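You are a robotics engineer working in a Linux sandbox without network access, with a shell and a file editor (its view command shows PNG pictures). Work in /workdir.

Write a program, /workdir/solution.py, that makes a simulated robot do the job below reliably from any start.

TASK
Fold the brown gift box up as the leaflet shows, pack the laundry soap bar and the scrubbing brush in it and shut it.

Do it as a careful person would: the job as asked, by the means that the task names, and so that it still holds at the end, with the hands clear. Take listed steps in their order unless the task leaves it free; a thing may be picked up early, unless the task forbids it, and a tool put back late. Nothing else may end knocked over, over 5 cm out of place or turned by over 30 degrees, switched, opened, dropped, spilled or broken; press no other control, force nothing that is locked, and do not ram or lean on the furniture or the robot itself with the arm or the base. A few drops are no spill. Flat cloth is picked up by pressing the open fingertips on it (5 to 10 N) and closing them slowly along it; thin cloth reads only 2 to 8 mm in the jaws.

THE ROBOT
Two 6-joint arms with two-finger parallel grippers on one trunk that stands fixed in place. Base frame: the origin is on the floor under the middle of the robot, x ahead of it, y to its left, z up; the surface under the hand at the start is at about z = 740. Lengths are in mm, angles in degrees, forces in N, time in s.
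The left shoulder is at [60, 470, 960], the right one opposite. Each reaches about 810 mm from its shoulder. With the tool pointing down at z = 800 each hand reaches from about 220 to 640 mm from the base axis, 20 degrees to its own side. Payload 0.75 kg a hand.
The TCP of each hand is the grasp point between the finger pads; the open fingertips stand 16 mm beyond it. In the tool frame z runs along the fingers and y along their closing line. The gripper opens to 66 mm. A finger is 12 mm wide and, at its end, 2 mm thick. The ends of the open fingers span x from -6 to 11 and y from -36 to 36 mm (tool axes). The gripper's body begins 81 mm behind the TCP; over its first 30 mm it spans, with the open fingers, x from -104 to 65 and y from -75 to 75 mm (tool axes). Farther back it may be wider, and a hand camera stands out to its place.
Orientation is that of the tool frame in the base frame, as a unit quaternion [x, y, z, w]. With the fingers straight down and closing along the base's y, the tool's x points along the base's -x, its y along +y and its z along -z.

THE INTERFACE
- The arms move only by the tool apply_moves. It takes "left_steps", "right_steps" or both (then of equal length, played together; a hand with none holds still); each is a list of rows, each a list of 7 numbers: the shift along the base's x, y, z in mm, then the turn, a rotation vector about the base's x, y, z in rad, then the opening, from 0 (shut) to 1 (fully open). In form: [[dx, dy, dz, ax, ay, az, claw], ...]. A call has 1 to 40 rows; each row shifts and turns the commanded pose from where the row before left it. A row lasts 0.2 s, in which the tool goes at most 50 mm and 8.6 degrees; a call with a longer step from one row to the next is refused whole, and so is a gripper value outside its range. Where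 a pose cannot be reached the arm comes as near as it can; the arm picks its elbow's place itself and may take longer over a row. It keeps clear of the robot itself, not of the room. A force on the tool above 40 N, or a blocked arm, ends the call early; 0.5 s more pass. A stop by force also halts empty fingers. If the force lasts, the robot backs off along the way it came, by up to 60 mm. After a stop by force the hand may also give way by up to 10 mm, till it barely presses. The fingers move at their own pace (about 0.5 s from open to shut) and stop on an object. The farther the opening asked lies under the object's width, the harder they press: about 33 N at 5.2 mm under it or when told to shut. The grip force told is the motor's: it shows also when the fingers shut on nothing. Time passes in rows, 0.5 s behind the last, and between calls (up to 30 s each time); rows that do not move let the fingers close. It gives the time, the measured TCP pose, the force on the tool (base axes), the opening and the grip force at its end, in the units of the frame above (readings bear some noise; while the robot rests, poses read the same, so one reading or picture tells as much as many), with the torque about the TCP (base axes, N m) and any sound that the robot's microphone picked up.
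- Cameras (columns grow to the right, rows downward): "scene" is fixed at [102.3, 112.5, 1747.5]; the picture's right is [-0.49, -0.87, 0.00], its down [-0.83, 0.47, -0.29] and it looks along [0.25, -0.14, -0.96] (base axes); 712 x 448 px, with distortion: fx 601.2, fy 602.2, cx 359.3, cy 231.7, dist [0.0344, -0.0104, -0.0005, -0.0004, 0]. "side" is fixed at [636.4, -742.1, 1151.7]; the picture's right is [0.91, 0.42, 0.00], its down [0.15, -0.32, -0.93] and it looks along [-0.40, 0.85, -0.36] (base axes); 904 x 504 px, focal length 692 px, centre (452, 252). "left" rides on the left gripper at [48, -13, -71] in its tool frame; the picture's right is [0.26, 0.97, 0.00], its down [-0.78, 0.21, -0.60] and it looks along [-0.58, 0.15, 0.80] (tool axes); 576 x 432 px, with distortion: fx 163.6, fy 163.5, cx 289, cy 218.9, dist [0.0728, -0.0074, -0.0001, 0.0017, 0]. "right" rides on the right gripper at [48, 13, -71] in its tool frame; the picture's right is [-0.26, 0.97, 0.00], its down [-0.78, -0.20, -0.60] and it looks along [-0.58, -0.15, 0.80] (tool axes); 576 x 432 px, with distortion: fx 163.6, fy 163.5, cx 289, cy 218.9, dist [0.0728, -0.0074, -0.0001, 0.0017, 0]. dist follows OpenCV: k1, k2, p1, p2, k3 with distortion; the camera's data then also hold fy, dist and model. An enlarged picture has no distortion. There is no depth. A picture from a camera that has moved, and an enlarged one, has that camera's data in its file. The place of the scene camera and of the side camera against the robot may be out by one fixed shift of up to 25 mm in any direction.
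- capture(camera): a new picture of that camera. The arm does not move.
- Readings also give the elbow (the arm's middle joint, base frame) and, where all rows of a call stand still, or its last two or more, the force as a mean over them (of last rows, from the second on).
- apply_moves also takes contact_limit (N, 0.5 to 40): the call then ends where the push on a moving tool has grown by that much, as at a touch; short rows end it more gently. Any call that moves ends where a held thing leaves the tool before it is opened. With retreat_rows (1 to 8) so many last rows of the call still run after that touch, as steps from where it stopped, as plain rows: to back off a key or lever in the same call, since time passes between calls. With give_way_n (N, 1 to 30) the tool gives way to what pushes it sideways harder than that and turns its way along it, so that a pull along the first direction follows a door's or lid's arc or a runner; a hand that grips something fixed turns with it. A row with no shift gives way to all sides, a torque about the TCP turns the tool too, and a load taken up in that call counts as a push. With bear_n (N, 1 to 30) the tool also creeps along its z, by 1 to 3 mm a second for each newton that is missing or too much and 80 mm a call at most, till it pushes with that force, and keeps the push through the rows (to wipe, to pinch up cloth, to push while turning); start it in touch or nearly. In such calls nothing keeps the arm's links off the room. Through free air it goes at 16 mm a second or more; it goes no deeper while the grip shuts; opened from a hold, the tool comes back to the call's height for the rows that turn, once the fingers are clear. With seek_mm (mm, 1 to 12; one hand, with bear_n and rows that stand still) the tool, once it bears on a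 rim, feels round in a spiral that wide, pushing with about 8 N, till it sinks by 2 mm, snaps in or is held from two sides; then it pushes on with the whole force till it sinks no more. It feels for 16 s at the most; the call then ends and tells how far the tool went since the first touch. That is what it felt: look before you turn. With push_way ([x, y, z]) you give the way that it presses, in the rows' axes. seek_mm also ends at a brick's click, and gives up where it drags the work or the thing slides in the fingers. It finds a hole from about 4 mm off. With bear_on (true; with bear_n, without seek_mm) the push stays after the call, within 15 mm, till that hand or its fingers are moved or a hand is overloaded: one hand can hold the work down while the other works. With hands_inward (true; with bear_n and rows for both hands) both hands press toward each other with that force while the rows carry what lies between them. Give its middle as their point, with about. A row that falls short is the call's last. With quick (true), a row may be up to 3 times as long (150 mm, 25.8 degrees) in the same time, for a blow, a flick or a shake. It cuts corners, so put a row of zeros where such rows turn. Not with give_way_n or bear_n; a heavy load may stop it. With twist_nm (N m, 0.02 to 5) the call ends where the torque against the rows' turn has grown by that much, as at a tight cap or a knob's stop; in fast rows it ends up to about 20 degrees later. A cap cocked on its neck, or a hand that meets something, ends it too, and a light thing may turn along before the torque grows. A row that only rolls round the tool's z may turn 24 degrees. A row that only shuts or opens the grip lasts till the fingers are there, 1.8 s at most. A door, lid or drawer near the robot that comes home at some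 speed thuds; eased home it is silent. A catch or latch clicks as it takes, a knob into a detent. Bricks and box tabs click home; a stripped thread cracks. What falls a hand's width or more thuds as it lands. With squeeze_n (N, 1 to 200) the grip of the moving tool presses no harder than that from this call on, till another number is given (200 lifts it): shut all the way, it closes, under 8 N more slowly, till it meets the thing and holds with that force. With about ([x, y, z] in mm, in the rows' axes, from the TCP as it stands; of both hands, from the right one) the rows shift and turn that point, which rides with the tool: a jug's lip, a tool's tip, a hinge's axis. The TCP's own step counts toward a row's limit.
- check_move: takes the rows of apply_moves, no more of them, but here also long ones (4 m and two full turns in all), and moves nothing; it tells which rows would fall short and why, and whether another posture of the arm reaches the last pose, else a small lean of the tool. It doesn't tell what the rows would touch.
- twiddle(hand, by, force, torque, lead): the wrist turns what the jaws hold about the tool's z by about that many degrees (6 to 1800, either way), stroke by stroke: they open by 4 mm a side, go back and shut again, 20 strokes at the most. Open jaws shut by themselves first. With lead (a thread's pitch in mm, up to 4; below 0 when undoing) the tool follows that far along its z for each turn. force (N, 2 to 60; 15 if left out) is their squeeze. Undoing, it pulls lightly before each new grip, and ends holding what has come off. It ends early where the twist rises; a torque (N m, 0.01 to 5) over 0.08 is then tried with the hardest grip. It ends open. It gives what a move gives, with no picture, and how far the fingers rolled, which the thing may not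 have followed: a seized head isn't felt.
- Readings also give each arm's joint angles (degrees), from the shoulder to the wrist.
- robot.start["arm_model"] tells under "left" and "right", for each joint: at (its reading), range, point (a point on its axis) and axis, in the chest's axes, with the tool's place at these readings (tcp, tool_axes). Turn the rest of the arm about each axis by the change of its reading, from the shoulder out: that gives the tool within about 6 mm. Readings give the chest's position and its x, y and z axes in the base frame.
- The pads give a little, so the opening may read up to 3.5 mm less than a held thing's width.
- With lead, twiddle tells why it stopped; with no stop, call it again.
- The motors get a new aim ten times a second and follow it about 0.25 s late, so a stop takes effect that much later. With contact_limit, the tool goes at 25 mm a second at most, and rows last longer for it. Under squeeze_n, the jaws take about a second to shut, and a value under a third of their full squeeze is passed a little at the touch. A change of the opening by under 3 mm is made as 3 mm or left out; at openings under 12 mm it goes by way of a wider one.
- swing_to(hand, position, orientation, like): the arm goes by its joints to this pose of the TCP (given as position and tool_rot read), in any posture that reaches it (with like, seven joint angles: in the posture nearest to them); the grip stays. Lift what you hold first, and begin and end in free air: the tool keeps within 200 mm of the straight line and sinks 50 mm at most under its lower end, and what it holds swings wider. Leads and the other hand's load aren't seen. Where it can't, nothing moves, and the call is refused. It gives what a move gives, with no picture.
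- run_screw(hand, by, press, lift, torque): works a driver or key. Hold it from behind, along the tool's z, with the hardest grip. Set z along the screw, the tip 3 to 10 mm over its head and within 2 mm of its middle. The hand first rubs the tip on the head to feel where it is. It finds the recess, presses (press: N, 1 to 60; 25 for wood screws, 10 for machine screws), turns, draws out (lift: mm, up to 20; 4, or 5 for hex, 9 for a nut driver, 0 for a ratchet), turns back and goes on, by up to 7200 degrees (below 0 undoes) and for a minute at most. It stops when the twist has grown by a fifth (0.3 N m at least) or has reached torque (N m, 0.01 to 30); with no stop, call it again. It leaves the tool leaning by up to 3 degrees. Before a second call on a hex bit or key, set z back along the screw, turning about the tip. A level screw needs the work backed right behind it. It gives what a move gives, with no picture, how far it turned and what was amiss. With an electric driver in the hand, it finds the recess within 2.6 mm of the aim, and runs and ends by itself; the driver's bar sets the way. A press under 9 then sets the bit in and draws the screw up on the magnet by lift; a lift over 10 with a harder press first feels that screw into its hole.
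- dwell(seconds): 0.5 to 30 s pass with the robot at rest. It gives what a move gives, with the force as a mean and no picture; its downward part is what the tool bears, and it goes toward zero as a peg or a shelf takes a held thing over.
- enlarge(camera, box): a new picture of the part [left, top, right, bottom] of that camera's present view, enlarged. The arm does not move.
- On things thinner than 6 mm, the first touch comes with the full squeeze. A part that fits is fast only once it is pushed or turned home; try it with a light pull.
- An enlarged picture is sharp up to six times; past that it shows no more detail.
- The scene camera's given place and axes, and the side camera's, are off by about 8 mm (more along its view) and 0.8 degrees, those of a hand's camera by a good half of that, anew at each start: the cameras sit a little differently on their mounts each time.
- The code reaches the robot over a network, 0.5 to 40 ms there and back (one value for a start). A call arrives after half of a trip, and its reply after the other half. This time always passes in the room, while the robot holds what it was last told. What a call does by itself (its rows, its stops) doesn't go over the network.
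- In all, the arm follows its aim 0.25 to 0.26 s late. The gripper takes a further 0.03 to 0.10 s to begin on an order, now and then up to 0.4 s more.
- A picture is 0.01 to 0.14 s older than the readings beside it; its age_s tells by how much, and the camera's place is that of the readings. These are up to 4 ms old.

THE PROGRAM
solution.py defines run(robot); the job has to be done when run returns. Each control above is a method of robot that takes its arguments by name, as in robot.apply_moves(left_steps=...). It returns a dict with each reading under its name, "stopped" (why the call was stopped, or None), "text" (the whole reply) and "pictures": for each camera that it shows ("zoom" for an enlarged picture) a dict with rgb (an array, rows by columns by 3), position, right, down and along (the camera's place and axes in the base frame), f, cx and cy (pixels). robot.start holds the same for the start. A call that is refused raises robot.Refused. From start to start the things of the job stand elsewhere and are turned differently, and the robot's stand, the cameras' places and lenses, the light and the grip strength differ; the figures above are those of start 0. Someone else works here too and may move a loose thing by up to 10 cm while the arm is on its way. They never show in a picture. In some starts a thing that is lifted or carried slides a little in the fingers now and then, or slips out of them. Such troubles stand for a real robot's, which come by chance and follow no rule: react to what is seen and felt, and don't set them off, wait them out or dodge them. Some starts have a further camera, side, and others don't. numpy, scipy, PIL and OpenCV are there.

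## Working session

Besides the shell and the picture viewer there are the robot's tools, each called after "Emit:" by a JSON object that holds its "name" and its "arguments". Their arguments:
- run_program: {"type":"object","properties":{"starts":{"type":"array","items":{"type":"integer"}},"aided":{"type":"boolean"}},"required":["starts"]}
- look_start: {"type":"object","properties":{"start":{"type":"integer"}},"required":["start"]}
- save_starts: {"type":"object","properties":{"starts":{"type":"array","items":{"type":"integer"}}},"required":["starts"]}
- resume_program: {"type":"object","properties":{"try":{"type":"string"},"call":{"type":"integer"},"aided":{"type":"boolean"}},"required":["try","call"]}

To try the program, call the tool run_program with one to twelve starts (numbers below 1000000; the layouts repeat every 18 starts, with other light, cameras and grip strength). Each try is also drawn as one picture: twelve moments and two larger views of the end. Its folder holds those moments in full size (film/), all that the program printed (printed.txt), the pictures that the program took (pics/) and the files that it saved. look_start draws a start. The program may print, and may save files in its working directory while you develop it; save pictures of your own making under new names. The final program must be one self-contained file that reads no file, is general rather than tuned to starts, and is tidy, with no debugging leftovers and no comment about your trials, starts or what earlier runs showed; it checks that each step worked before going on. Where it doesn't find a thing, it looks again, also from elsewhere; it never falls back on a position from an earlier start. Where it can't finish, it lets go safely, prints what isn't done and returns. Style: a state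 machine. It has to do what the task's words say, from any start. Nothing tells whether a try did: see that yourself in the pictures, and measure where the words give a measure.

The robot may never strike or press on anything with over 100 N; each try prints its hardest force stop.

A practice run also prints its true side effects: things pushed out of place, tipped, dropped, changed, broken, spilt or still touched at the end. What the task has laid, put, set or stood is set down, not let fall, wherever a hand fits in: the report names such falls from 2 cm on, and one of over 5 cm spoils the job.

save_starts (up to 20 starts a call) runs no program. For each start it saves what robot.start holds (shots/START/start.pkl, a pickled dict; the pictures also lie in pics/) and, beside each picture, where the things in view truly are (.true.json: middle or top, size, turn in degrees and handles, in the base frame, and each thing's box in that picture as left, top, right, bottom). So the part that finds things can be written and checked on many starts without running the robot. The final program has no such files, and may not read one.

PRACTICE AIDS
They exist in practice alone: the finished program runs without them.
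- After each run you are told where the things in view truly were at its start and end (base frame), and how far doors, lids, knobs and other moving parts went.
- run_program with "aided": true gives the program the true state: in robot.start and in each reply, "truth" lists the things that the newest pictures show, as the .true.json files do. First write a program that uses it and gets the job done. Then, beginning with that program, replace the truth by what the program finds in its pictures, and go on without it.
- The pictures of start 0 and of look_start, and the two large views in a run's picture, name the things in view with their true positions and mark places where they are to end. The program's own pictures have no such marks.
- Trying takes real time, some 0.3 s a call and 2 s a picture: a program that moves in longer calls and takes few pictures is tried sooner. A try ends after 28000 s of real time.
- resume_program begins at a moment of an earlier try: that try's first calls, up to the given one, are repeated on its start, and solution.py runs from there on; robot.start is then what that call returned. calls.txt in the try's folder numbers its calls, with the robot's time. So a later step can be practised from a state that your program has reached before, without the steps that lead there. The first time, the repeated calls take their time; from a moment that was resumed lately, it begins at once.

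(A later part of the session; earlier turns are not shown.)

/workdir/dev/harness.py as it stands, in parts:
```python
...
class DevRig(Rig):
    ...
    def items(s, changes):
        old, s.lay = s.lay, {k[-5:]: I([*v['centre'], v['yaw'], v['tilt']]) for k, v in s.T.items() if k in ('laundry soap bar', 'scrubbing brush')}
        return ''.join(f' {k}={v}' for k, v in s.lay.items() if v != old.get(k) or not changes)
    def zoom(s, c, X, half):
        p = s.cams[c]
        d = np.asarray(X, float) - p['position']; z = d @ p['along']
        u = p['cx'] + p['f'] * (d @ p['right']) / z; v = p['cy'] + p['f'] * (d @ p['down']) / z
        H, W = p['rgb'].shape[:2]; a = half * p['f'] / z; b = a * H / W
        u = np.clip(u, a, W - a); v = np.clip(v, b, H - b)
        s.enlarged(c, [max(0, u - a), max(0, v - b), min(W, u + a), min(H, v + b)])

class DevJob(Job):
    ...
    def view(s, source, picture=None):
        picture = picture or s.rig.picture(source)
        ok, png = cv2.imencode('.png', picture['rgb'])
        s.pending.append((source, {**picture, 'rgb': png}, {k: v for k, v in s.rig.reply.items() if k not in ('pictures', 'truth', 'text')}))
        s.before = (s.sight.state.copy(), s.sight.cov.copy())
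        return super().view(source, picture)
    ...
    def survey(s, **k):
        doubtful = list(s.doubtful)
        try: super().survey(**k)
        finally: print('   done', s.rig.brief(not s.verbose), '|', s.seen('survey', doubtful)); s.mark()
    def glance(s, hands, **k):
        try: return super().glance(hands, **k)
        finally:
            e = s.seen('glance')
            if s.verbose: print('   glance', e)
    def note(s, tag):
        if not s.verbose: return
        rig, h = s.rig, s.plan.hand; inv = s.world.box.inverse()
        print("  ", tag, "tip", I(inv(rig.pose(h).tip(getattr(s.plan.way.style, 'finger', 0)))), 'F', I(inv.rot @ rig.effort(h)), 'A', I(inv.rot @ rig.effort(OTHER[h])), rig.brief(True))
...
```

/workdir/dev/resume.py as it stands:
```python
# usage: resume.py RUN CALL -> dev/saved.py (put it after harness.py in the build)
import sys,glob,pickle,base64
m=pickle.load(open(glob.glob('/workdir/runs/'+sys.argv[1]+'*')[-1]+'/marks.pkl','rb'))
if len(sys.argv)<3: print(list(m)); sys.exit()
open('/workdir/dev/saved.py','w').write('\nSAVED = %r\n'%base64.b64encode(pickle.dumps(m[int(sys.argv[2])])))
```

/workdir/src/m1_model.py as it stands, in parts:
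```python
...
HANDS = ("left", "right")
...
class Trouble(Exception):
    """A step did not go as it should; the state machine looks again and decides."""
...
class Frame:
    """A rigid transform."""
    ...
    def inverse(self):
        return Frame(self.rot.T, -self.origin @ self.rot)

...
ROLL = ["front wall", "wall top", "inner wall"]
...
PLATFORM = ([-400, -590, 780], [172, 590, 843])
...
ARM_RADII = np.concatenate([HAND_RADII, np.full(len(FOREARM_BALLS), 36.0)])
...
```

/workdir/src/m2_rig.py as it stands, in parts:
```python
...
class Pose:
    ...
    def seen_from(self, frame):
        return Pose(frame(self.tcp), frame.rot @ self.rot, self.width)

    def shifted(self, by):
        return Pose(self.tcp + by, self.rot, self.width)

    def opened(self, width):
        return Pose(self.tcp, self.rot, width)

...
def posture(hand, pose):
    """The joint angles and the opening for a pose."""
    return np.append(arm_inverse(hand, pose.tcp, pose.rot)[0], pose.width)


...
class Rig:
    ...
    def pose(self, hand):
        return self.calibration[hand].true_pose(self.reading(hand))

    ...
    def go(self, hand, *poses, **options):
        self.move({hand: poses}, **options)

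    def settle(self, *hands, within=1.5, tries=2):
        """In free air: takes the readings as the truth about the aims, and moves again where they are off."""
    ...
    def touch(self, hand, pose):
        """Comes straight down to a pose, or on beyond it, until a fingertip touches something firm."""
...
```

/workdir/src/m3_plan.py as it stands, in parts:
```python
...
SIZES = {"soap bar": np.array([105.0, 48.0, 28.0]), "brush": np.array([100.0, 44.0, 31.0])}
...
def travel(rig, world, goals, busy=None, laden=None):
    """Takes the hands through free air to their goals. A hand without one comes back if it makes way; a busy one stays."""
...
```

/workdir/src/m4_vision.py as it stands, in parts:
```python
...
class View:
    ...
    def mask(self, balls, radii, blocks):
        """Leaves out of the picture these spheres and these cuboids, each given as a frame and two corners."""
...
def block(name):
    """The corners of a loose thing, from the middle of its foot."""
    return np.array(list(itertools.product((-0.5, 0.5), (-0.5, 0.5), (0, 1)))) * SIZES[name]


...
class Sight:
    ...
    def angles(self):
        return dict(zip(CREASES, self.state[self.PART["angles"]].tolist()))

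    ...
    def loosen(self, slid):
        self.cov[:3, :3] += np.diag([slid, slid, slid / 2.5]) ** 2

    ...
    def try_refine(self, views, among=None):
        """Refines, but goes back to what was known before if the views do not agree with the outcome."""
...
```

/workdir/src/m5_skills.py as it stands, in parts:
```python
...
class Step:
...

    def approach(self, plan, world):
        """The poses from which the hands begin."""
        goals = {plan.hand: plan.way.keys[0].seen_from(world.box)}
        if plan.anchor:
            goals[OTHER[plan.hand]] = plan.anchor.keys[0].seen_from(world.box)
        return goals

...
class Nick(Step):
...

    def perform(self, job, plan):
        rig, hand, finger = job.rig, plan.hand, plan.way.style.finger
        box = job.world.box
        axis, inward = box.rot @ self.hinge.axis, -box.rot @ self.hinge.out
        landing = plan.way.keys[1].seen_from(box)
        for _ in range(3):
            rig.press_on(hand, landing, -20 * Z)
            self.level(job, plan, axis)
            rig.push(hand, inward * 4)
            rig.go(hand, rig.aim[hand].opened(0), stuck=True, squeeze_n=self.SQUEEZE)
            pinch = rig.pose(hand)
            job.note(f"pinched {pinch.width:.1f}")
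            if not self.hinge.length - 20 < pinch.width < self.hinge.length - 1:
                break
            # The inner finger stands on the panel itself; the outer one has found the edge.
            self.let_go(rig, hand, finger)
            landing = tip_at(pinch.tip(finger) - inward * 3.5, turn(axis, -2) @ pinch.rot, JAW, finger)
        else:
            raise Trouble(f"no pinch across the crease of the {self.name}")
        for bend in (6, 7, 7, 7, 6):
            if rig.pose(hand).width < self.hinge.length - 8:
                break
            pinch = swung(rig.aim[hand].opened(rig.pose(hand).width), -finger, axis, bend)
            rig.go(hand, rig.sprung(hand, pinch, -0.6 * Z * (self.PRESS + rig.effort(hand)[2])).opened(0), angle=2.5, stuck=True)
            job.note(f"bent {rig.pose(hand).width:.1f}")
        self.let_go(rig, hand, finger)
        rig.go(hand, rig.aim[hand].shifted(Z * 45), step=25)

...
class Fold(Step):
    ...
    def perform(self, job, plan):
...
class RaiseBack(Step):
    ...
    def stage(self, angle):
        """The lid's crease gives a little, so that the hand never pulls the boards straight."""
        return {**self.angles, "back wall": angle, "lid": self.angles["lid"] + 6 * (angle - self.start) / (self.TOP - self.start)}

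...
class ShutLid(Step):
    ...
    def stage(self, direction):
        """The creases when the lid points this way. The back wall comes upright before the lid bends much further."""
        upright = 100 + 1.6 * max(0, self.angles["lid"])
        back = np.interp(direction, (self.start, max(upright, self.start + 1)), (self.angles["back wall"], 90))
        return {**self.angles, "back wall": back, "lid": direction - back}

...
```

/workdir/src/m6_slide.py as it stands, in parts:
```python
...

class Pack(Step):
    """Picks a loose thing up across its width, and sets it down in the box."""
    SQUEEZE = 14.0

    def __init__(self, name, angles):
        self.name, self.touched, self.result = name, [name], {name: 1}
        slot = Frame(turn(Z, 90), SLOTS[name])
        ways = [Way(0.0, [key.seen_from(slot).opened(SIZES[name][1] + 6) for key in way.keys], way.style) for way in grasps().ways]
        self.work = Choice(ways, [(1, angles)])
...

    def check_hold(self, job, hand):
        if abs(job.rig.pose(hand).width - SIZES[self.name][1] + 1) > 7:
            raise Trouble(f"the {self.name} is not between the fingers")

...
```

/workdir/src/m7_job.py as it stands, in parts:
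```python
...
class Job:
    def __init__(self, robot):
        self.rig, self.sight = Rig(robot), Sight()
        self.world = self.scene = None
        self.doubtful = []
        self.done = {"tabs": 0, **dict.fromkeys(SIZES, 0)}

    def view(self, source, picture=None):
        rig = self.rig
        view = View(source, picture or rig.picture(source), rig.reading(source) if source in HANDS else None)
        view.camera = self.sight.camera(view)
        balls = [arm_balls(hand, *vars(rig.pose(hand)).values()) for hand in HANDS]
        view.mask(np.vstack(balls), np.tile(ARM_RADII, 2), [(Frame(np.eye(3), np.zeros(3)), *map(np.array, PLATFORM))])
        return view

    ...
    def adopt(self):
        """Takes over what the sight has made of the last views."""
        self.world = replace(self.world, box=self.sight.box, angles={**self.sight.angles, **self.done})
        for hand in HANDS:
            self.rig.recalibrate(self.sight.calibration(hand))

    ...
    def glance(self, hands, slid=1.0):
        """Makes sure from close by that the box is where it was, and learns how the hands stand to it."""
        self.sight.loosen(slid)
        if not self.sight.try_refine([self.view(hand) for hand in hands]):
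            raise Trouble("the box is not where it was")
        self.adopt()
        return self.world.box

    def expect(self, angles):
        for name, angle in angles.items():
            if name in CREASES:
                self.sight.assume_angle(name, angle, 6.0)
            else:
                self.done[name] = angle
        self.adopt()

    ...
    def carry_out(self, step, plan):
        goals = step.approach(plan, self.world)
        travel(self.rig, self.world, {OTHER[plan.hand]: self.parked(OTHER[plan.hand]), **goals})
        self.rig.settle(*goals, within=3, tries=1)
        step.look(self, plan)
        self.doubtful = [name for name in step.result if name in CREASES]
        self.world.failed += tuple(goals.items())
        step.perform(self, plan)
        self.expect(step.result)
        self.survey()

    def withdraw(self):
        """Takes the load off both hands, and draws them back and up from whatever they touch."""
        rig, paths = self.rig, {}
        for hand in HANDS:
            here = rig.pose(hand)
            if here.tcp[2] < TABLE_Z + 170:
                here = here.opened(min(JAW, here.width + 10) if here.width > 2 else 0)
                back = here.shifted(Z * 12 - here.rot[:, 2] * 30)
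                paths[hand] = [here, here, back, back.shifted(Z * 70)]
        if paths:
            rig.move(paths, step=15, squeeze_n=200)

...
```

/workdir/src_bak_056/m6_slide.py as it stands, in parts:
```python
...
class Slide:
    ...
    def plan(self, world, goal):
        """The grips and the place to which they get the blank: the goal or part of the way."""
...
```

```bash
cd /workdir && cat src/m4_vision.py
```

```text
# ---------------------------------------------------------------- seeing the box

class View:
    """One picture. Cardboard stands out by its `tone`, the log of red over blue, whatever the light."""

    def __init__(self, source, picture, reading=None):
        self.source, self.reading = source, reading
        axes = np.stack([picture[key] for key in ("right", "down", "along")], 1)
        self.camera = self.given = Frame(Rotation.from_matrix(axes).as_matrix(), np.array(picture["position"], float))
        self.focal = np.array([picture["f"], picture.get("fy", picture["f"])])
        self.centre = np.array([picture["cx"], picture["cy"]])
        self.lens = np.array(picture.get("dist", np.zeros(5)), float)
        log = np.log(cv2.GaussianBlur(np.float32(picture["rgb"]), (0, 0), 0.7) + 8)
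        lit = log.max(-1) > np.percentile(log[..., 0], 85) - 1.15
        self.maps = np.dstack([log[..., 0] - log[..., 2], log.mean(-1), cv2.erode(np.float32(lit), np.ones((3, 3)))])

    def gain(self, square):
        return 1 + square * (self.lens[0] + square * (self.lens[1] + square * self.lens[4]))

    def project(self, points):
        """The pixels of points in the base frame; far outside the picture for what the lens cannot show."""
        local = (points - self.camera.origin) @ self.camera.rot
        x, y = (local[..., i] / np.maximum(local[..., 2], 1e-3) for i in (0, 1))
        square = np.minimum(x * x + y * y, 5.0)
        gain, (p1, p2) = self.gain(square), self.lens[2:4]
        bent = np.stack([x * gain + 2 * p1 * x * y + p2 * (square + 2 * x * x),
                         y * gain + 2 * p2 * x * y + p1 * (square + 2 * y * y)], -1)
        return np.where(square[..., None] < 5, self.centre + self.focal * bent, -9999.0)

    def sample(self, pixels):
        """Tone, lightness and whether they can be trusted, at an array of pixels."""
        flat = np.float32(pixels).reshape(-1, 2)
        padded = np.pad(flat, ((0, -len(flat) % 512 or 512), (0, 0))).reshape(-1, 512, 2)
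        found = cv2.remap(self.maps, padded, None, cv2.INTER_LINEAR, borderMode=cv2.BORDER_CONSTANT)
        return found.reshape(-1, 3)[:len(flat)].reshape(*pixels.shape[:-1], 3)

    def mask(self, balls, radii, blocks):
        """Leaves out of the picture these spheres and these cuboids, each given as a frame and two corners."""
        height, width = self.maps.shape[:2]
        bent = (np.dstack(np.meshgrid(np.arange(1.5, width, 4), np.arange(1.5, height, 4))) - self.centre) / self.focal
        straight = bent
        for _ in range(6):
            straight = bent / self.gain(np.minimum((straight * straight).sum(-1, keepdims=True), 5))
        rays = unit(np.dstack([straight, np.ones(straight.shape[:2])])) @ self.camera.rot.T
        balls = balls - self.camera.origin
        reach = np.linalg.norm(balls, axis=1)
        apart = reach > radii + 8
        hidden = (rays @ balls[apart].T > np.sqrt(reach[apart] ** 2 - radii[apart] ** 2)).any(-1)
        for frame, low, high in blocks:
            eye, way = frame.inverse()(self.camera.origin), rays @ frame.rot + 1e-9
            near, far = np.sort([(low - eye) / way, (high - eye) / way], 0)
            hidden |= np.maximum(near.max(-1), 0) < far.min(-1)
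        self.maps[..., 2] *= cv2.resize(np.float32(~hidden), (width, height))


class Outline:
    """The panels as convex slabs, and their outlines cut into short straight pieces, on the flat blank."""
    PIECE = 17.0

    def __init__(self):
        self.names = list(PANELS)
        self.planes = np.tile([0.0, 0.0, 1.0, BOARD], (len(PANELS), 10, 1))
        self.planes[:, -1] = 0, 0, -1, 0
        pieces = []
        for number, panel in enumerate(PANELS.values()):
            corners = np.pad(panel.outline, ((0, 0), (0, 1)))
            for edge, (a, b) in enumerate(zip(corners, np.roll(corners, 1, 0))):
                out = unit(np.cross(b - a, Z))
                out *= np.sign(out @ (a - corners.mean(0)))
                self.planes[number, edge] = *out, out @ a
                count = int(np.ceil(np.linalg.norm(b - a) / self.PIECE))
                pieces += [(number, a + (b - a) * (i + 0.5) / count, (b - a) / count, out) for i in range(count)]
        self.panel, self.middle, self.span, self.out = map(np.array, zip(*pieces))
        tabs = (self.middle[:, 1] < -195) & (abs(abs(self.middle[:, 0]) - 52) < 16)
        self.middle[tabs] -= Y * 2.4
        self.carries = np.array([[crease in lineage(name) for crease in CREASES] for name in PANELS])

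    def posed(self, box, angles):
        """The rotations and origins of all panels in the base frame."""
        frames = panel_frames(angles)
        return (box.rot @ np.array([frames[name].rot for name in self.names]),
                box(np.array([frames[name].origin for name in self.names])))

    def first_hit(self, rots, origins, eye, points):
        """How far beyond each point the ray from the eye first meets a panel, and which one."""
        normals = self.planes[..., :3] @ np.swapaxes(rots, 1, 2)
        gaps = self.planes[..., 3] - (normals * (eye - origins)[:, None]).sum(-1)
        rates = (unit(points - eye) @ normals.reshape(-1, 3).T).reshape(-1, *gaps.shape) + 1e-12
        enter = np.where(rates < 0, gaps / rates, 0).max(-1)
        leave = np.where(rates > 0, gaps / rates, np.inf).min(-1)
        hits = np.where(enter < leave, enter, np.inf)
        return hits.min(-1) - np.linalg.norm(points - eye, axis=-1), hits.argmin(-1)

    def contours(self, view, rots, origins, among=None):
        """The pieces of outline that the camera sees against the table or against cardboard well behind them."""
        chosen = np.arange(len(self.panel)) if among is None else np.flatnonzero(among[self.panel])
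        panel, eye = self.panel[chosen], view.camera.origin
        middle, span, out = ((rots[panel] @ part[chosen, :, None])[..., 0] for part in (self.middle, self.span, self.out))
        up, middle = rots[panel, :, 2], middle + origins[panel]
        sight = eye - middle - up * BOARD / 2
        above, before = (sight * up).sum(-1, keepdims=True), (sight * out).sum(-1, keepdims=True)
        on_top = (above > 0) != (before > 0)
        middle = middle + up * BOARD * on_top
        across = unit(out * abs(above) + up * abs(before) * (2 * on_top - 1))
        stride = view.project(middle + across) - view.project(middle)
        seen = np.flatnonzero(view.sample(view.project(middle + across))[:, 1] > 0)
        behind, backing = self.first_hit(rots, origins, eye, middle[seen] + across[seen] * 2.5)
        inside, _ = self.first_hit(rots, origins, eye, middle[seen] - across[seen] * 0.7)
        flush = (abs(((middle[seen] - origins[backing]) * rots[backing, :, 2]).sum(-1)) < 7) & (behind < np.inf)
        kept = (behind > 7) & (inside > -9) & ~flush
        seen = seen[kept]
        return Contours(panel[seen], middle[seen], span[seen], across[seen], stride[seen], np.isinf(behind[kept]))


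@dataclass
class Contours:
    """Pieces of the box's contours in one view. `across` points away from the cardboard; `stride` is a mm of it in pixels."""
    panel: np.ndarray
    middle: np.ndarray
    span: np.ndarray
    across: np.ndarray
    stride: np.ndarray
    bare: np.ndarray

    @property
    def scale(self):
        return np.linalg.norm(self.stride, axis=-1)

    def evidence(self, view, reach):
        """How much it looks like such a contour, from 0 to 1, at each pixel up to `reach` from where it should be."""
        points = view.project(self.middle[:, None] + self.span[:, None] * np.linspace(-0.4, 0.4, 5)[:, None])
        steps = np.arange(-reach - 2, reach + 3)[:, None] * unit(self.stride)[:, None, None]
        found = view.sample(points[:, :, None] + steps)
        profile, trusted = found.mean(1), found[..., 2].mean(1) > 0.7
        drop = (profile[:, :-4] + profile[:, 1:-3] - profile[:, 3:-1] - profile[:, 4:]) / 2
        strength = np.where(self.bare[:, None], np.maximum(drop[..., 0], 0) / 0.15, abs(drop[..., 1]) / 0.2)
        return strength ** 2 / (1 + strength ** 2), trusted[:, :-4] & trusted[:, 4:], strength

    def offsets(self, view, spread):
        """How far out each piece is seen, in mm, and how sure that is. `spread` is the doubt beforehand, in pixels."""
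        reach = int(min(40, 2.5 * spread.max(initial=0) + 2))
        likeness, trusted, strength = self.evidence(view, reach)
        peaks = (strength[:, 1:-1] >= strength[:, :-2]) & (strength[:, 1:-1] > strength[:, 2:]) & trusted[:, 1:-1]
        steps = np.arange(1 - reach, reach)
        scores = np.where(peaks, likeness[:, 1:-1] ** 2 * np.exp(-0.5 * (steps / spread[:, None]) ** 2), 0)
        best, rows = scores.argmax(1), np.arange(len(scores))
        low, top, high = (strength[rows, best + i] for i in range(3))
        shift = steps[best] + 0.5 * (high - low) / np.maximum(2 * top - low - high, 1e-6)
        return shift / self.scale, scores.max(1) / (scores.sum(1) + 0.06)

    def support(self, view, slack):
        """For each piece, from -1 to 1, whether the picture shows it within `slack` mm; 0 where it cannot tell."""
        likeness, trusted, _ = self.evidence(view, 4)
        near = np.exp(-0.5 * (np.arange(-4, 5) / (1.0 + slack * self.scale[:, None])) ** 4)
        length = np.linalg.norm(view.project(self.middle + self.span) - view.project(self.middle), axis=-1)
        weight = trusted[:, 4] * np.minimum(length / 12, 1) * np.where(self.bare, 1, 0.7)
        return weight * np.clip(3 * ((likeness * trusted * near).max(1) - 0.42), -1, 1), weight


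OUTLINE = Outline()


class Ground:
    """A view laid onto the table top: how much warmer and how much lighter than the table each cell looks."""
    CELL = 4.0
    CORNER = np.array([40.0, -660.0])
    SHAPE = (220, 330)

    def __init__(self, view):
        self.eye = view.camera.origin
        self.cells = self.CORNER + self.CELL * np.moveaxis(np.indices(self.SHAPE), 0, -1)
        tone, light, trust = np.moveaxis(view.sample(view.project(np.dstack([self.cells, np.full(self.SHAPE, TABLE_Z)]))), -1, 0)
        self.known = (trust > 0.9) & (np.linalg.norm(self.cells - self.eye[:2], axis=-1) < 4 * (self.eye[2] - TABLE_Z))
        middle = self.known & (abs(self.cells - (450, 0)) < (230, 450)).all(-1)
        self.known &= middle.sum() > 500
        grey = np.percentile(tone[middle], 18) if self.known.any() else 0.0
        self.warmth = tone - grey
        self.lightness = light - (np.median(light[middle & (abs(self.warmth) < 0.08)]) if self.known.any() else 0.0)

    def rising(self, values, low, high):
        """-1 up to `low`, 1 from `high` on, 0 where the cell was not seen."""
        return np.float32(np.interp(values, (low, high), (-1, 1)) * self.known)

    def cover(self, solids, shape, corner):
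        """Which cells of a map with that corner are hidden by convex solids, given by their corners."""
        covered = np.zeros(shape, np.uint8)
        for corners in solids:
            scale = (self.eye[2] - TABLE_Z) / np.maximum(self.eye[2] - corners[:, 2:], 100)
            shadow = (self.eye[:2] + (corners[:, :2] - self.eye[:2]) * scale - corner) / self.CELL
            cv2.fillConvexPoly(covered, cv2.convexHull(np.int32(shadow[:, ::-1] * 8)), 1, cv2.LINE_8, 3)
        return covered

    def leave_out(self, solids, margin=8):
        grown = np.ones((2 * int(margin / self.CELL) + 1,) * 2)
        self.known &= cv2.dilate(self.cover(solids, self.SHAPE, self.CORNER), grown) == 0

    def match(self, likeness, place, solids, rim):
        """How well solids that stand at `place` would fit at each cell instead."""
        extent = abs(np.vstack(solids) - (*place[:2], TABLE_Z)).max(0)
        half = int(min(130, (extent[:2].max() + extent[2] + 2.5 * rim) / self.CELL))
        shape = self.cover(solids, (2 * half + 1, 2 * half + 1), place[:2] - half * self.CELL)
        template = shape - cv2.GaussianBlur(np.float32(shape), (0, 0), rim / self.CELL)
        return cv2.matchTemplate(np.pad(likeness, half), template, cv2.TM_CCORR) / (abs(template).sum() + 1e-6)


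def best_place(grounds, likenesses, solids, near, reach, yaws, rim):
    """The place on the table, within reach of `near`, where solids fit best, and how well they fit there."""
    allowed = np.linalg.norm(grounds[0].cells - near[:2], axis=-1) < reach
    best = (-np.inf, None)
    for yaw in yaws:
        frame = on_table([*near[:2], yaw])
        fit = sum(ground.match(likeness, near, [frame(corners) for corners in solids], rim)
                  for ground, likeness in zip(grounds, likenesses))
        cell = np.unravel_index(np.where(allowed, fit, -np.inf).argmax(), fit.shape)
        if fit[cell] > best[0]:
            best = (fit[cell], np.array([*grounds[0].cells[cell], yaw]))
    return best


def slabs(angles):
    """The corners of each panel, in the box frame."""
    return [frame(np.pad(PANELS[name].outline, ((0, 0), (0, 1)), constant_values=BOARD))
            for name, frame in panel_frames(angles).items()]


def block(name):
    """The corners of a loose thing, from the middle of its foot."""
    return np.array(list(itertools.product((-0.5, 0.5), (-0.5, 0.5), (0, 1)))) * SIZES[name]


def find_edge(grounds, near):
    """The table's edge next to the robot: a line with floor on this side of it and table on the other."""
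    cells = grounds[0].cells
    floor = sum(np.interp(ground.warmth, (0.07, 0.17), (-1, 1)) * ground.known for ground in grounds)
    floor = np.clip(floor + 0.15 * (cells[..., 0] < 200), -1, 1) * (np.linalg.norm(cells - near[:2], axis=-1) < 480)
    best = (-np.inf, None)
    for yaw in range(-64, 65, 2):
        depth = np.clip(cells @ (cosd(yaw), sind(yaw)) / Ground.CELL + 20, 0, None).astype(int)
        both, table = (np.cumsum(np.bincount(depth.ravel(), part.ravel())) for part in (floor, np.minimum(floor, 0)))
        lines = np.arange(40, 20 + near[:2] @ (cosd(yaw), sind(yaw)) / Ground.CELL, dtype=int)
        gains = 2 * both[lines] - both[lines - 15] - both[lines + 6] + table[lines]
        if len(lines) and gains.max() > best[0]:
            best = (gains.max(), on_table([*(turn(Z, yaw)[:2, 0] * Ground.CELL * (lines[gains.argmax()] - 19)), yaw]))
    return best[1]


def find_leaflet(grounds, edge, near):
    """The foot of the leaflet, a light board that leans back, and how well it fits."""
    likenesses = [ground.rising(cv2.morphologyEx(ground.lightness, cv2.MORPH_CLOSE, np.ones((7, 7))), 0.12, 0.32)
                  for ground in grounds]
    place = np.array([*(near[:2] + edge.rot[:2, 0] * 300), edge.flat()[2]])
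    for reach, turns in ((260, range(-30, 31, 6)), (50, range(-6, 7, 2))):
        fit, place = best_place(grounds, likenesses, [LEAFLET], place, reach, place[2] + np.array(turns), 25)
    return fit, on_table(place)


def find_thing(name, grounds, near, reach):
    """Where the blue and white soap bar or the wooden brush lies, and how well it fits."""
    if name == "brush":
        likenesses = [ground.rising(np.maximum(ground.warmth, -ground.lightness - 0.4), 0.25, 0.5) for ground in grounds]
    else:
        likenesses = [ground.rising(np.maximum(-ground.warmth, ground.lightness - abs(ground.warmth)), 0.15, 0.4)
                      for ground in grounds]
    place = np.array([*near[:2], 0.0])
    for reach, turns in ((reach, range(0, 180, 12)), (30, range(-12, 13, 3))):
        fit, place = best_place(grounds, likenesses, [block(name)], place, reach, place[2] + np.array(turns), 9)
    return fit, on_table(place)


def twist(before, after):
    """The small motion from one frame to another, as the shift of the base's origin and the turn."""
    spin = to_rotvec(after.rot @ before.rot.T)
    return np.append(after.origin - before.origin - np.cross(spin, before.origin), spin)


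FINGER_OUTLINE = np.array([(15.6, 17.5, -20), (8.75, 0.3, 16.4), (-1.25, 0, 15.6), (-17.7, 4.5, -30)])


class Sight:
    """A Kalman filter over the box's place, its creases, and how the arms and the cameras truly stand."""
    PART = {"box": slice(0, 3), "angles": slice(3, 17), "left": slice(17, 35), "right": slice(35, 53), "scene": slice(53, 59)}
    DRIFT = np.concatenate([[0.3, 0.3, 0.1], np.full(14, 0.5), Calibration.DRIFT, Calibration.DRIFT, [0.3] * 3, [0.01] * 3])

    def __init__(self):
        self.state = np.zeros(len(self.DRIFT))
        self.cov = np.diag(np.concatenate([self.DRIFT[:17], Calibration.SPREAD, Calibration.SPREAD, [14] * 3, [0.6] * 3]) ** 2)

    @property
    def box(self):
        return on_table(self.state[:3])

    @property
    def angles(self):
        return dict(zip(CREASES, self.state[self.PART["angles"]].tolist()))

    def calibration(self, hand):
        return Calibration(hand, self.state[self.PART[hand]])

    def assume(self, index, values, spreads):
        """Forgets what was known of a part of the state, and takes these values for it."""
        index = np.atleast_1d(np.arange(len(self.state))[index])
        self.state[index], self.cov[index], self.cov[:, index] = values, 0, 0
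        self.cov[index, index] = np.square(spreads)

    def loosen(self, slid):
        self.cov[:3, :3] += np.diag([slid, slid, slid / 2.5]) ** 2

    def assume_angle(self, name, angle, spread):
        self.assume(3 + CREASES.index(name), angle, spread)

    def camera(self, view, change=0.0):
        values = self.state[self.PART[view.source]] + change
        if view.source not in HANDS:
            return nudged(view.given, values)
        calibration = Calibration(view.source, values)
        return calibration.camera(calibration.true_pose(view.reading))

    def camera_twists(self, view):
        steps = np.eye(len(self.state[self.PART[view.source]])) * 0.05
        return np.array([twist(self.camera(view), self.camera(view, step)) for step in steps]).T / 0.05

    def box_twists(self, rots, origins):
        """How a unit of each of the box's coordinates, and a degree of each crease, move what they carry."""
        points, axes = (np.array(part)[..., None] for part in zip(*map(crease_axis, CREASES)))
        points = np.vstack([self.box.origin, (rots[1:] @ points)[..., 0] + origins[1:]])
        axes = np.radians(np.vstack([Z, (rots[1:] @ axes)[..., 0]]))
        return np.vstack([np.eye(6)[:2], np.hstack([np.cross(points, axes), axes])]).T

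    def refine(self, views, among=None, rounds=7):
        """Takes in what the views show of the contours of the panels, looking ever closer round where they should be."""
        start, prior = self.state.copy(), self.cov + np.diag(self.DRIFT ** 2)
        firmness, cov = np.linalg.inv(prior), 0.0
        twists = [self.camera_twists(view) for view in views]
        for width in 0.55 ** np.arange(rounds):
            posed_panels, found = OUTLINE.posed(self.box, self.angles), []
            box_twists = self.box_twists(*posed_panels)
            for view, camera_twists in zip(views, twists):
                view.camera = self.camera(view)
                contours = OUTLINE.contours(view, *posed_panels, among)
                wrenches = np.hstack([contours.across, np.cross(contours.middle, contours.across)])
                rows = np.zeros((len(wrenches), len(start)))
                rows[:, :17] = wrenches @ box_twists
                rows[:, 3:17] *= OUTLINE.carries[contours.panel]
                rows[:, self.PART[view.source]] = -wrenches @ camera_twists
                doubt = np.sqrt((rows @ (prior * width ** 2 + cov) * rows).sum(1))
                offsets, sure = contours.offsets(view, doubt * contours.scale + 1.2)
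                noise = (0.6 / contours.scale) ** 2 + np.where(contours.bare, 0.6, 1.5) ** 2 + (doubt / 4) ** 2
                found.append((rows, offsets, sure, noise))
            rows, offsets, sure, noise = map(np.concatenate, zip(*found))
            weights = sure / noise
            for _ in range(5):
                cov = np.linalg.inv(firmness + rows.T @ (rows * weights[:, None]))
                change = cov @ (rows.T @ (weights * offsets) - firmness @ (self.state - start))
                weights = sure / (noise + (offsets - rows @ change) ** 2)
            self.state = self.state + change
        self.cov = cov
        for view in views:
            view.camera = self.camera(view)

    def support(self, views, angles, among=None, slack=1.0):
        """For each panel, how much speaks for its contours on balance, and how much of them is in view."""
        posed_panels, sums = OUTLINE.posed(self.box, angles), np.zeros((2, len(PANELS)))
        for view in views:
            contours = OUTLINE.contours(view, *posed_panels, among)
            sums += [np.bincount(contours.panel, part, len(PANELS)) for part in contours.support(view, slack)]
        return sums

    def see_fingers(self, view):
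        """Finds how a hand's camera sits on its mount from the dark outlines of the open fingers."""
        corners = np.array([(FINGER_OUTLINE + Y * view.reading.width / 2) * (1, finger, 1) for finger in (1, -1)])
        points = corners[:, :-1, None] + np.diff(corners, axis=1)[:, :, None] * np.linspace(0.2, 0.8, 6)[:, None]
        values, firmness = np.zeros(6), np.diag(Calibration.SPREAD[Calibration.MOUNT] ** -2)

        def pixels(mount):
            view.camera = Calibration(view.source, np.append(np.zeros(12), mount)).mount
            return view.project(points)

        for reach in (22, 9, 7, 5, 5):
            at = pixels(values)
            out = unit(at[:, :, -1] - at[:, :, 0])[:, :, None, ::-1] * (1, -1)
            out = out * np.sign(((at - at[:, ::2].mean((1, 2))[:, None, None]) * out).sum(-1).mean(-1))[..., None, None]
            steps = np.arange(-reach, reach, 0.5)
            light = view.sample(at[..., None, :] + steps[:, None] * out[..., None, :])[..., 1]
            rise = light[..., 4:] - light[..., :-4]
            near = abs(steps - steps[rise.argmax(-1) + 2][..., None] - 0.5) < 3
            slope = np.maximum(np.gradient(np.exp(light), axis=-1), 0) * near + 1e-9
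            offsets, sure = (slope @ steps / slope.sum(-1)).ravel(), rise.max(-1) > 0.5
            sure[:, 1] &= reach < 8
            rows = np.array([((pixels(values + step) - at) * out).sum(-1).ravel() for step in np.eye(6) * 0.1]).T / 0.1
            change = np.zeros(6)
            for misfit in (20, reach / 3, reach / 6, reach / 6):
                weights = 2 * sure.ravel() / (1 + ((offsets - rows @ change) / misfit) ** 2)
                cov = np.linalg.inv(firmness + rows.T @ (rows * weights[:, None]))
                change = cov @ (rows.T @ (weights * offsets) - firmness @ values)
            values = values + change
        mount = slice(self.PART[view.source].stop - 6, self.PART[view.source].stop)
        self.assume(mount, values, 0)
        self.cov[mount, mount] = 1.5 * cov
        view.camera = self.camera(view)

    def search_box(self, views, near, reach, turn_by):
        """Looks for the box all over a part of the table."""
        grounds = [Ground(view) for view in views]
        likenesses = [ground.rising(ground.warmth, 0.2, 0.45) for ground in grounds]
        yaws = near[2] + np.arange(-turn_by, turn_by + 1, 5)
        self.assume(self.PART["box"], best_place(grounds, likenesses, slabs(self.angles), near, reach, yaws, 14)[1], (8, 8, 2.5))

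    def agreement(self, views, among=None):
        """From -1 to 1, how well the views show the box as it is taken to be."""
        support, weight = self.support(views, self.angles, among).sum(1)
        return support / (weight + 4)

    def try_refine(self, views, among=None):
        """Refines, but goes back to what was known before if the views do not agree with the outcome."""
        before = self.state.copy(), self.cov.copy()
        self.refine(views, among)
        if self.agreement(views, among) > 0.35:
            return True
        self.state, self.cov = before
        for view in views:
            view.camera = self.camera(view)
        return False

    def scan(self, views, among, names, choices, margin):
        """Takes that one of these settings of some creases which the views show best, by a margin over the present one."""
        angles = self.angles
        choices = np.vstack([[angles[name] for name in names], choices])
        scores = np.array([self.support(views, {**angles, **dict(zip(names, choice))}, among, 1.5)[0].sum() for choice in choices])
        best = np.argmax(scores - margin * np.minimum(abs(choices - choices[0]).sum(1) / 15, 1))
        if best:
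            for name, angle in zip(names, choices[best]):
                self.assume_angle(name, angle, 3.0)

    def track(self, views, doubtful):
        """Finds the box in new views, and the angles of the creases named and of any others that do not fit."""
        def carried(creases):
            return OUTLINE.carries[:, np.isin(CREASES, list(creases))].any(1)

        place = self.state[:3].copy()
        self.loosen(5.0)
        for reach, turn_by in ((40, 15), (170, 45), (500, 180), (None, None)):
            if self.try_refine(views, ~carried(doubtful)):
                break
            if reach is None:
                self.assume(self.PART["box"], place, (5, 5, 2.5))
                raise Trouble("the box is not to be seen")
            self.search_box(views, place, reach, turn_by)
        for name in CREASES:
            among = carried([name]) & ~carried(other for other in doubtful if name in lineage(other)[1:])
            support, weight = self.support(views, self.angles, among, 1.5).sum(1)
            if name == "wall top" or not (name in doubtful or support < 0.2 * weight - 1):
                continue
            names, choices = [name], np.arange(-48 if name in EARS else 0, 121, 3)[:, None]
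            if name == "inner wall":
                names, choices = ROLL[1:], [(part * bend, bend - part * bend) for bend in range(0, 181, 5) for part in (0.1, 0.3, 0.5)]
            self.scan(views, among, names, choices, 1.5 if name in doubtful else 5.0)
        if not self.try_refine(views):
            raise Trouble("the box does not look as it should")
```

```bash
cd /workdir && cp -r src src_bak_057 && python3 - <<'EOF'
import re
def sub(path, a, b):
    s=open(path).read(); assert s.count(a)==1, (path, a, s.count(a)); open(path,'w').write(s.replace(a,b))
J='src/m7_job.py'; S='src/m6_slide.py'; V='src/m4_vision.py'
sub(J,"""        self.world = self.scene = None
""","""        self.world = self.scene = self.load = None
""")
sub(J,"""        view.mask(np.vstack(balls), np.tile(ARM_RADII, 2), [(Frame(np.eye(3), np.zeros(3)), *map(np.array, PLATFORM))])
""","""        blocks = [(Frame(np.eye(3), np.zeros(3)), *map(np.array, PLATFORM))]
        if self.load:
            corners = block(self.load.name)
            blocks.append((self.load.frame(rig), corners.min(0) - 6, corners.max(0) + 6))
        view.mask(np.vstack(balls), np.tile(ARM_RADII, 2), blocks)
""")
sub(J,"""        self.sight.loosen(slid)
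        if not self.sight.try_refine([self.view(hand) for hand in hands]):
            raise Trouble("the box is not where it was")
        self.adopt()
        return self.world.box
""","""        views = [self.view(hand) for hand in hands]
        self.sight.loosen(slid)
        for doubt in (2.5, 6.0):
            for hand in hands:
                self.sight.loosen_arm(hand, doubt)
            if self.sight.try_refine(views):
                self.adopt()
                return self.world.box
        raise Trouble("the box is not where it was")
""")
sub(J,"""        self.world = replace(self.world, box=self.sight.box, angles={**self.sight.angles, **self.done})
""","""        for name in ROLL if self.done["tabs"] else ():
            self.sight.assume_angle(name, 90.0, 0.5)
        self.world = replace(self.world, box=self.sight.box, angles={**self.sight.angles, **self.done})
""")
sub(J,"""        self.world.failed += tuple(goals.items())
        step.perform(self, plan)
        self.expect(step.result)
        self.survey()
""","""        self.world.failed += tuple(goals.items())
        step.perform(self, plan)
        self.expect(step.result)
        self.survey()
        if step.worked(self.world.angles):
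            self.world.failed = ()
""")
sub(J,"""        rig, paths = self.rig, {}
        for hand in HANDS:
""","""        rig, paths = self.rig, {}
        if self.load and self.load.is_held(rig):
            self.load.put_back(self)
        self.load = None
        for hand in HANDS:
""")
sub(V,"""    def assume_angle(self""","""    def loosen_arm(self, hand, doubt):
        \"\"\"What has been learnt of an arm holds less well in a new posture.\"\"\"
        index = self.PART[hand].start + np.arange(3, 9)
        self.cov[index, index] += (doubt * np.array([0.1, 0.1, 0.1, 1, 1, 1])) ** 2

    def assume_angle(self""")
sub('src/m5_skills.py',"""    def approach(self, plan, world):
        \"\"\"The poses""","""    def worked(self, angles):
        return all(angles[name] > 0.45 * angle for name, angle in self.result.items() if angle > 0)

    def approach(self, plan, world):
        \"\"\"The poses""")
s=open(S).read()
i=s.index("class Pack(Step):")
s=s[:i]+'''@dataclass
class Load:
    """A thing between the fingers, with the pose in which it was taken and where it lay then."""
    name: str
    hand: str
    taken_at: Pose
    lay_at: Frame

    def frame(self, rig):
        now = rig.pose(self.hand)
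        return Frame(now.rot, now.tcp) @ Frame(self.taken_at.rot, self.taken_at.tcp).inverse() @ self.lay_at

    def is_held(self, rig):
        return abs(rig.pose(self.hand).width - SIZES[self.name][1] + 1) < 7

    def check(self, rig):
        if not self.is_held(rig):
            raise Trouble(f"the {self.name} is not between the fingers")

    def set_down(self, job, pose):
        """Lowers the thing until it is borne, and opens the fingers just clear of it."""
        rig = job.rig
        rig.touch(self.hand, pose.opened(0))
        self.check(rig)
        here = rig.pose(self.hand)
        if here.tcp[2] - pose.tcp[2] > 9:
            raise Trouble(f"the {self.name} has come down on something")
        here = here.opened(here.width + 8)
        rig.go(self.hand, here, here, squeeze_n=200)
        job.load = None

    def put_back(self, job):
        rig = job.rig
        here = rig.pose(self.hand).opened(0)
        rig.go(self.hand, here.shifted(Z * max(0, self.taken_at.tcp[2] + 95 - here.tcp[2])), step=20)
        travel(rig, job.world, {self.hand: self.taken_at.shifted(Z * 95).opened(0)}, laden=self.hand)
        self.set_down(job, self.taken_at)
        job.world.things[self.name] = self.lay_at


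'''+s[i:]
i=s.index("    def check_hold(self, job, hand):")
s=s[:i]+'''    def perform(self, job, plan):
        rig, hand = job.rig, plan.hand
        above, hold = (key.seen_from(job.world.things[self.name]) for key in self.pick.keys)
        rig.go(hand, above, hold.shifted(Z * 32), step=25)
        rig.settle(hand, within=2, tries=1)
        rig.go(hand, hold, step=12)
        if rig.pose(hand).tcp[2] - hold.tcp[2] > 7:
            raise Trouble(f"a finger has landed on the {self.name}")
        rig.go(hand, hold.opened(0), squeeze_n=self.SQUEEZE)
        job.note(f"gripped {rig.pose(hand).width:.1f}")
        load = job.load = Load(self.name, hand, rig.pose(hand), job.world.things.pop(self.name))
        load.check(rig)
        rig.go(hand, above.opened(0), step=20)
        load.check(rig)
        travel(rig, job.world, {hand: plan.way.keys[0].seen_from(job.world.box).opened(0)}, laden=hand)
        load.check(rig)
        box = job.glance([hand])
        load.set_down(job, plan.way.keys[1].seen_from(box))
        job.expect(self.result)
        rig.go(hand, rig.aim[hand].shifted(Z * 95), step=22)
'''
open(S,'w').write(s)
EOF
cat > dev/t6.py <<'EOF'

def main(job):
    job.verbose = True
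    job.stage(pack_steps, 5)
    job.stage(lid_steps, 3)
    job.rig.robot.dwell(seconds=5); job.survey()
    job.rig.zoom('side', job.world.box((0, 0, 30)), 170)
EOF
python3 dev/resume.py 057 758 && dev/build.sh dev/harness.py dev/saved.py dev/t6.py && python3 -c "import solution" && cat dev/pr.sh dev/build.sh
```

```text
#!/bin/bash
# last run's prints, optionally grepped
d=$(ls -d /workdir/runs/${RUN}* | tail -1); echo $d
grep -v '^ *$' $d/printed.txt | grep -E "${1:-.}" | cut -c1-${W:-170}
#!/bin/bash
# dev/build.sh [dev files...]  -> solution.py
cd /workdir
cat src/m*.py "$@" > solution.py
python3 -c "import ast;ast.parse(open('solution.py').read())"
```

Emit:
{"name": "resume_program", "arguments": {"try": "057_start15", "call": 758, "aided": true}}

```text
start 15: the program ran to its end; ended at 1069 s after 42 calls; force stops 0; side effects: none; picture: runs/058_start15/film.png
truly, at the start (base frame, mm): brown gift box middle [398.0, 58.0, 741.0], turned 38.0 degrees; laundry soap bar middle [357.0, -330.0, 754.0], turned 12.0 degrees; brown gift box inside top [397.0, 60.0, 743.0], turned 38.0 degrees; scrubbing brush middle [336.0, -225.0, 755.0], turned 8.0 degrees; brown gift box back wall middle [333.0, 141.0, 741.0], turned to -0.0 degrees (shut 90.0, open 0.0); brown gift box left back ear middle [240.0, 65.0, 741.0], turned to 0.0 degrees (shut 90.0, open 0.0); brown gift box left side middle [303.0, -16.0, 741.0], turned to 0.0 degrees (shut 90.0, open 0.0); brown gift box lid middle [271.0, 220.0, 741.0], turned to -0.0 degrees (shut 90.0, open 0.0); brown gift box right back ear middle [429.0, 213.0, 741.0], turned to 0.0 degrees (shut 90.0, open 0.0); brown gift box right side middle [493.0, 133.0, 741.0], turned to -0.0 degrees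 (shut 90.0, open 0.0); brown gift box left lid wing middle [184.0, 156.0, 741.0], turned to 0.0 degrees (shut 90.0, open 0.0); brown gift box left front ear middle [367.0, -96.0, 741.0], turned to -0.0 degrees (shut 90.0, open 0.0); brown gift box front wall middle [463.0, -24.0, 741.0], turned to -0.0 degrees (shut 90.0, open 0.0); brown gift box right lid wing middle [355.0, 290.0, 741.0], turned to 0.0 degrees (shut 90.0, open 0.0); brown gift box wall top middle [483.0, -50.0, 741.0], turned to -0.0 degrees (shut 90.0, open 0.0); brown gift box right front ear middle [556.0, 52.0, 741.0], turned to -0.0 degrees (shut 90.0, open 0.0)
truly, at the end (base frame, mm): brown gift box middle [395.0, 3.0, 741.0], turned -37.0 degrees; laundry soap bar middle [425.0, -15.0, 757.0], turned 53.0 degrees; brown gift box inside top [396.0, 4.0, 743.0], turned -37.0 degrees; scrubbing brush middle [376.0, 32.0, 758.0], turned 52.0 degrees; brown gift box wall top middle [350.0, -56.0, 799.0], turned to 89.2 degrees (shut 90.0, open 0.0); brown gift box front wall middle [348.0, -59.0, 770.0], turned to 89.5 degrees (shut 90.0, open 0.0); brown gift box inner wall middle [352.0, -53.0, 771.0], turned to 90.1 degrees (shut 90.0, open 0.0); brown gift box left lid wing middle [439.0, 203.0, 819.0], turned to 92.6 degrees (shut 90.0, open 0.0); brown gift box left side middle [322.0, 58.0, 770.0], turned to 89.2 degrees (shut 90.0, open 0.0); brown gift box left back ear middle [389.0, 98.0, 770.0], turned to 90.8 degrees (shut 90.0, open 0.0); brown gift box right side middle [468.0, -53.0, 770.0], turned to 89.2 degrees (shut 90.0, open 0.0); brown gift box lid middle [511.0, 156.0, 798.0], turned to -0.5 degrees (shut 90.0, open 0.0); brown gift box lid flap middle [543.0, 197.0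, 849.0], turned to 94.0 degrees (shut 90.0, open 0.0); brown gift box back wall middle [457.0, 84.0, 754.0], turned to 26.1 degrees (shut 90.0, open 0.0); brown gift box right back ear middle [487.0, 20.0, 770.0], turned to 97.0 degrees (shut 90.0, open 0.0); brown gift box right lid wing middle [575.0, 99.0, 819.0], turned to 95.9 degrees (shut 90.0, open 0.0)
truly, parts that move: brown gift box back wall turns from 90 (shut) to 0 (open) degrees: -0 at the start, -0.5 to 83.2 on the way, 26.1 at the end; brown gift box left back ear turns from 90 (shut) to 0 (open) degrees: 0 at the start, 0 to 90.9 on the way, 90.8 at the end; brown gift box left side turns from 90 (shut) to 0 (open) degrees: 0 at the start, 0 to 89.2 on the way, 89.2 at the end; brown gift box lid turns from 90 (shut) to 0 (open) degrees: -0 at the start, -0.5 to 8.8 on the way, -0.5 at the end; brown gift box right back ear turns from 90 (shut) to 0 (open) degrees: 0 at the start, 0 to 97 on the way, 97 at the end; brown gift box right side turns from 90 (shut) to 0 (open) degrees: -0 at the start, -0 to 89.2 on the way, 89.2 at the end; brown gift box left lid wing turns from 90 (shut) to 0 (open) degrees: 0 at the start, 0 to 96.4 on the way, 92.6 at the end; brown gift box left front ear turns from 90 (shut) to 0 (open) degrees: -0 at the start, -0 to 89.6 on the way, 89.6 at the end
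```

```bash
cd /workdir && dev/pr.sh
```

```text
/workdir/runs/058_start15
   NOTE taken
== Pack soap bar right cost 1.3 z 1,2,-10 tip 33,5,16
   spot 352,-332,12 true 357,-330,754,12
   gripped 48.8 tip 168,-289,12 F 1,-0,-6 A -0,0,3 t=1016 #765 (395,3,-37) fw=90 wt=89 iw=90 bw=26 lf=94 ls=89 lfe=90 lbe=91 llw=93 rs=89 rbe=97 p bar=357,-331,754,12,0 b
   glance err -2,-4,-0 lfe-4 llw+3 rfe+94
   done t=1031 #778 (395,3,-37) fw=90 wt=89 iw=90 bw=26 lf=94 ls=89 lfe=90? lbe=91 llw=93 rs=89 rbe=97 rlw=96 p bar=425,-15,757,53,0 brush=376,32,758,52,0 | err -1,-5,-0 
== ShutLid lid left cost 2.2 z 3,-6,-7 tip 1,279,58 anchor 52,-71,61 -3,5,-8
   glance err -1,-5,-0 lfe-4 llw+4 rfe+94
   TROUBLE the box is not where it was t=1038 #781 (395,3,-37) 
   done t=1044 #786 (395,3,-37) fw=90 wt=89 iw=90 bw=26 lf=94 ls=89 lfe=90? lbe=91 llw=93 rs=89 rbe=97 rlw=96 p bar=425,-15,757,53,0 brush=376,32,758,52,0 | err -1,-5,-0 
== ShutLid lid left cost 2.3 z 3,-6,-7 tip 1,280,57 anchor 52,-71,61 -3,5,-8
   glance err -1,-5,-0 lfe-5 llw+4 rfe+94
   TROUBLE the box is not where it was t=1050 #788 (395,3,-37) 
   done t=1056 #793 (395,3,-37) fw=90 wt=89 iw=90 bw=26 lf=94 ls=89 lfe=90? lbe=91 llw=93 rs=89 rbe=97 rlw=96 p bar=425,-15,757,53,0 brush=376,32,758,52,0 | err -2,-4,-0 
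== ShutLid lid left cost 2.3 z 3,-6,-7 tip 1,280,57 anchor 52,-71,61 -3,5,-8
   glance err -2,-4,-0 lfe-4 llw+5 rfe+94
   TROUBLE the box is not where it was t=1062 #795 (395,3,-37) 
   done t=1069 #800 (395,3,-37) fw=90 wt=89 iw=90 bw=26 lf=94 ls=89 lfe=90? lbe=91 llw=93 rs=89 rbe=97 rlw=96 p bar=425,-15,757,53,0 brush=376,32,758,52,0 | err -2,-5,-0 
Traceback (most recent call last):
  File "solution.py", line 2448, in run
    try: main(job)
         ~~~~^^^^^
  File "solution.py", line 2460, in main
    job.stage(lid_steps, 3)
    ~~~~~~~~~^^^^^^^^^^^^^^
  File "solution.py", line 2442, in stage
    raise Trouble('too many steps')
<run_path>.Trouble: too many steps
END t=1069 #800 (395,3,-37) fw=90 wt=89 iw=90 bw=26 lf=94 ls=89 lfe=90? lbe=91 llw=93 rs=89 rbe=97 rlw=96 p bar=425,-15,757,53,0 brush=376,32,758,52,0
```

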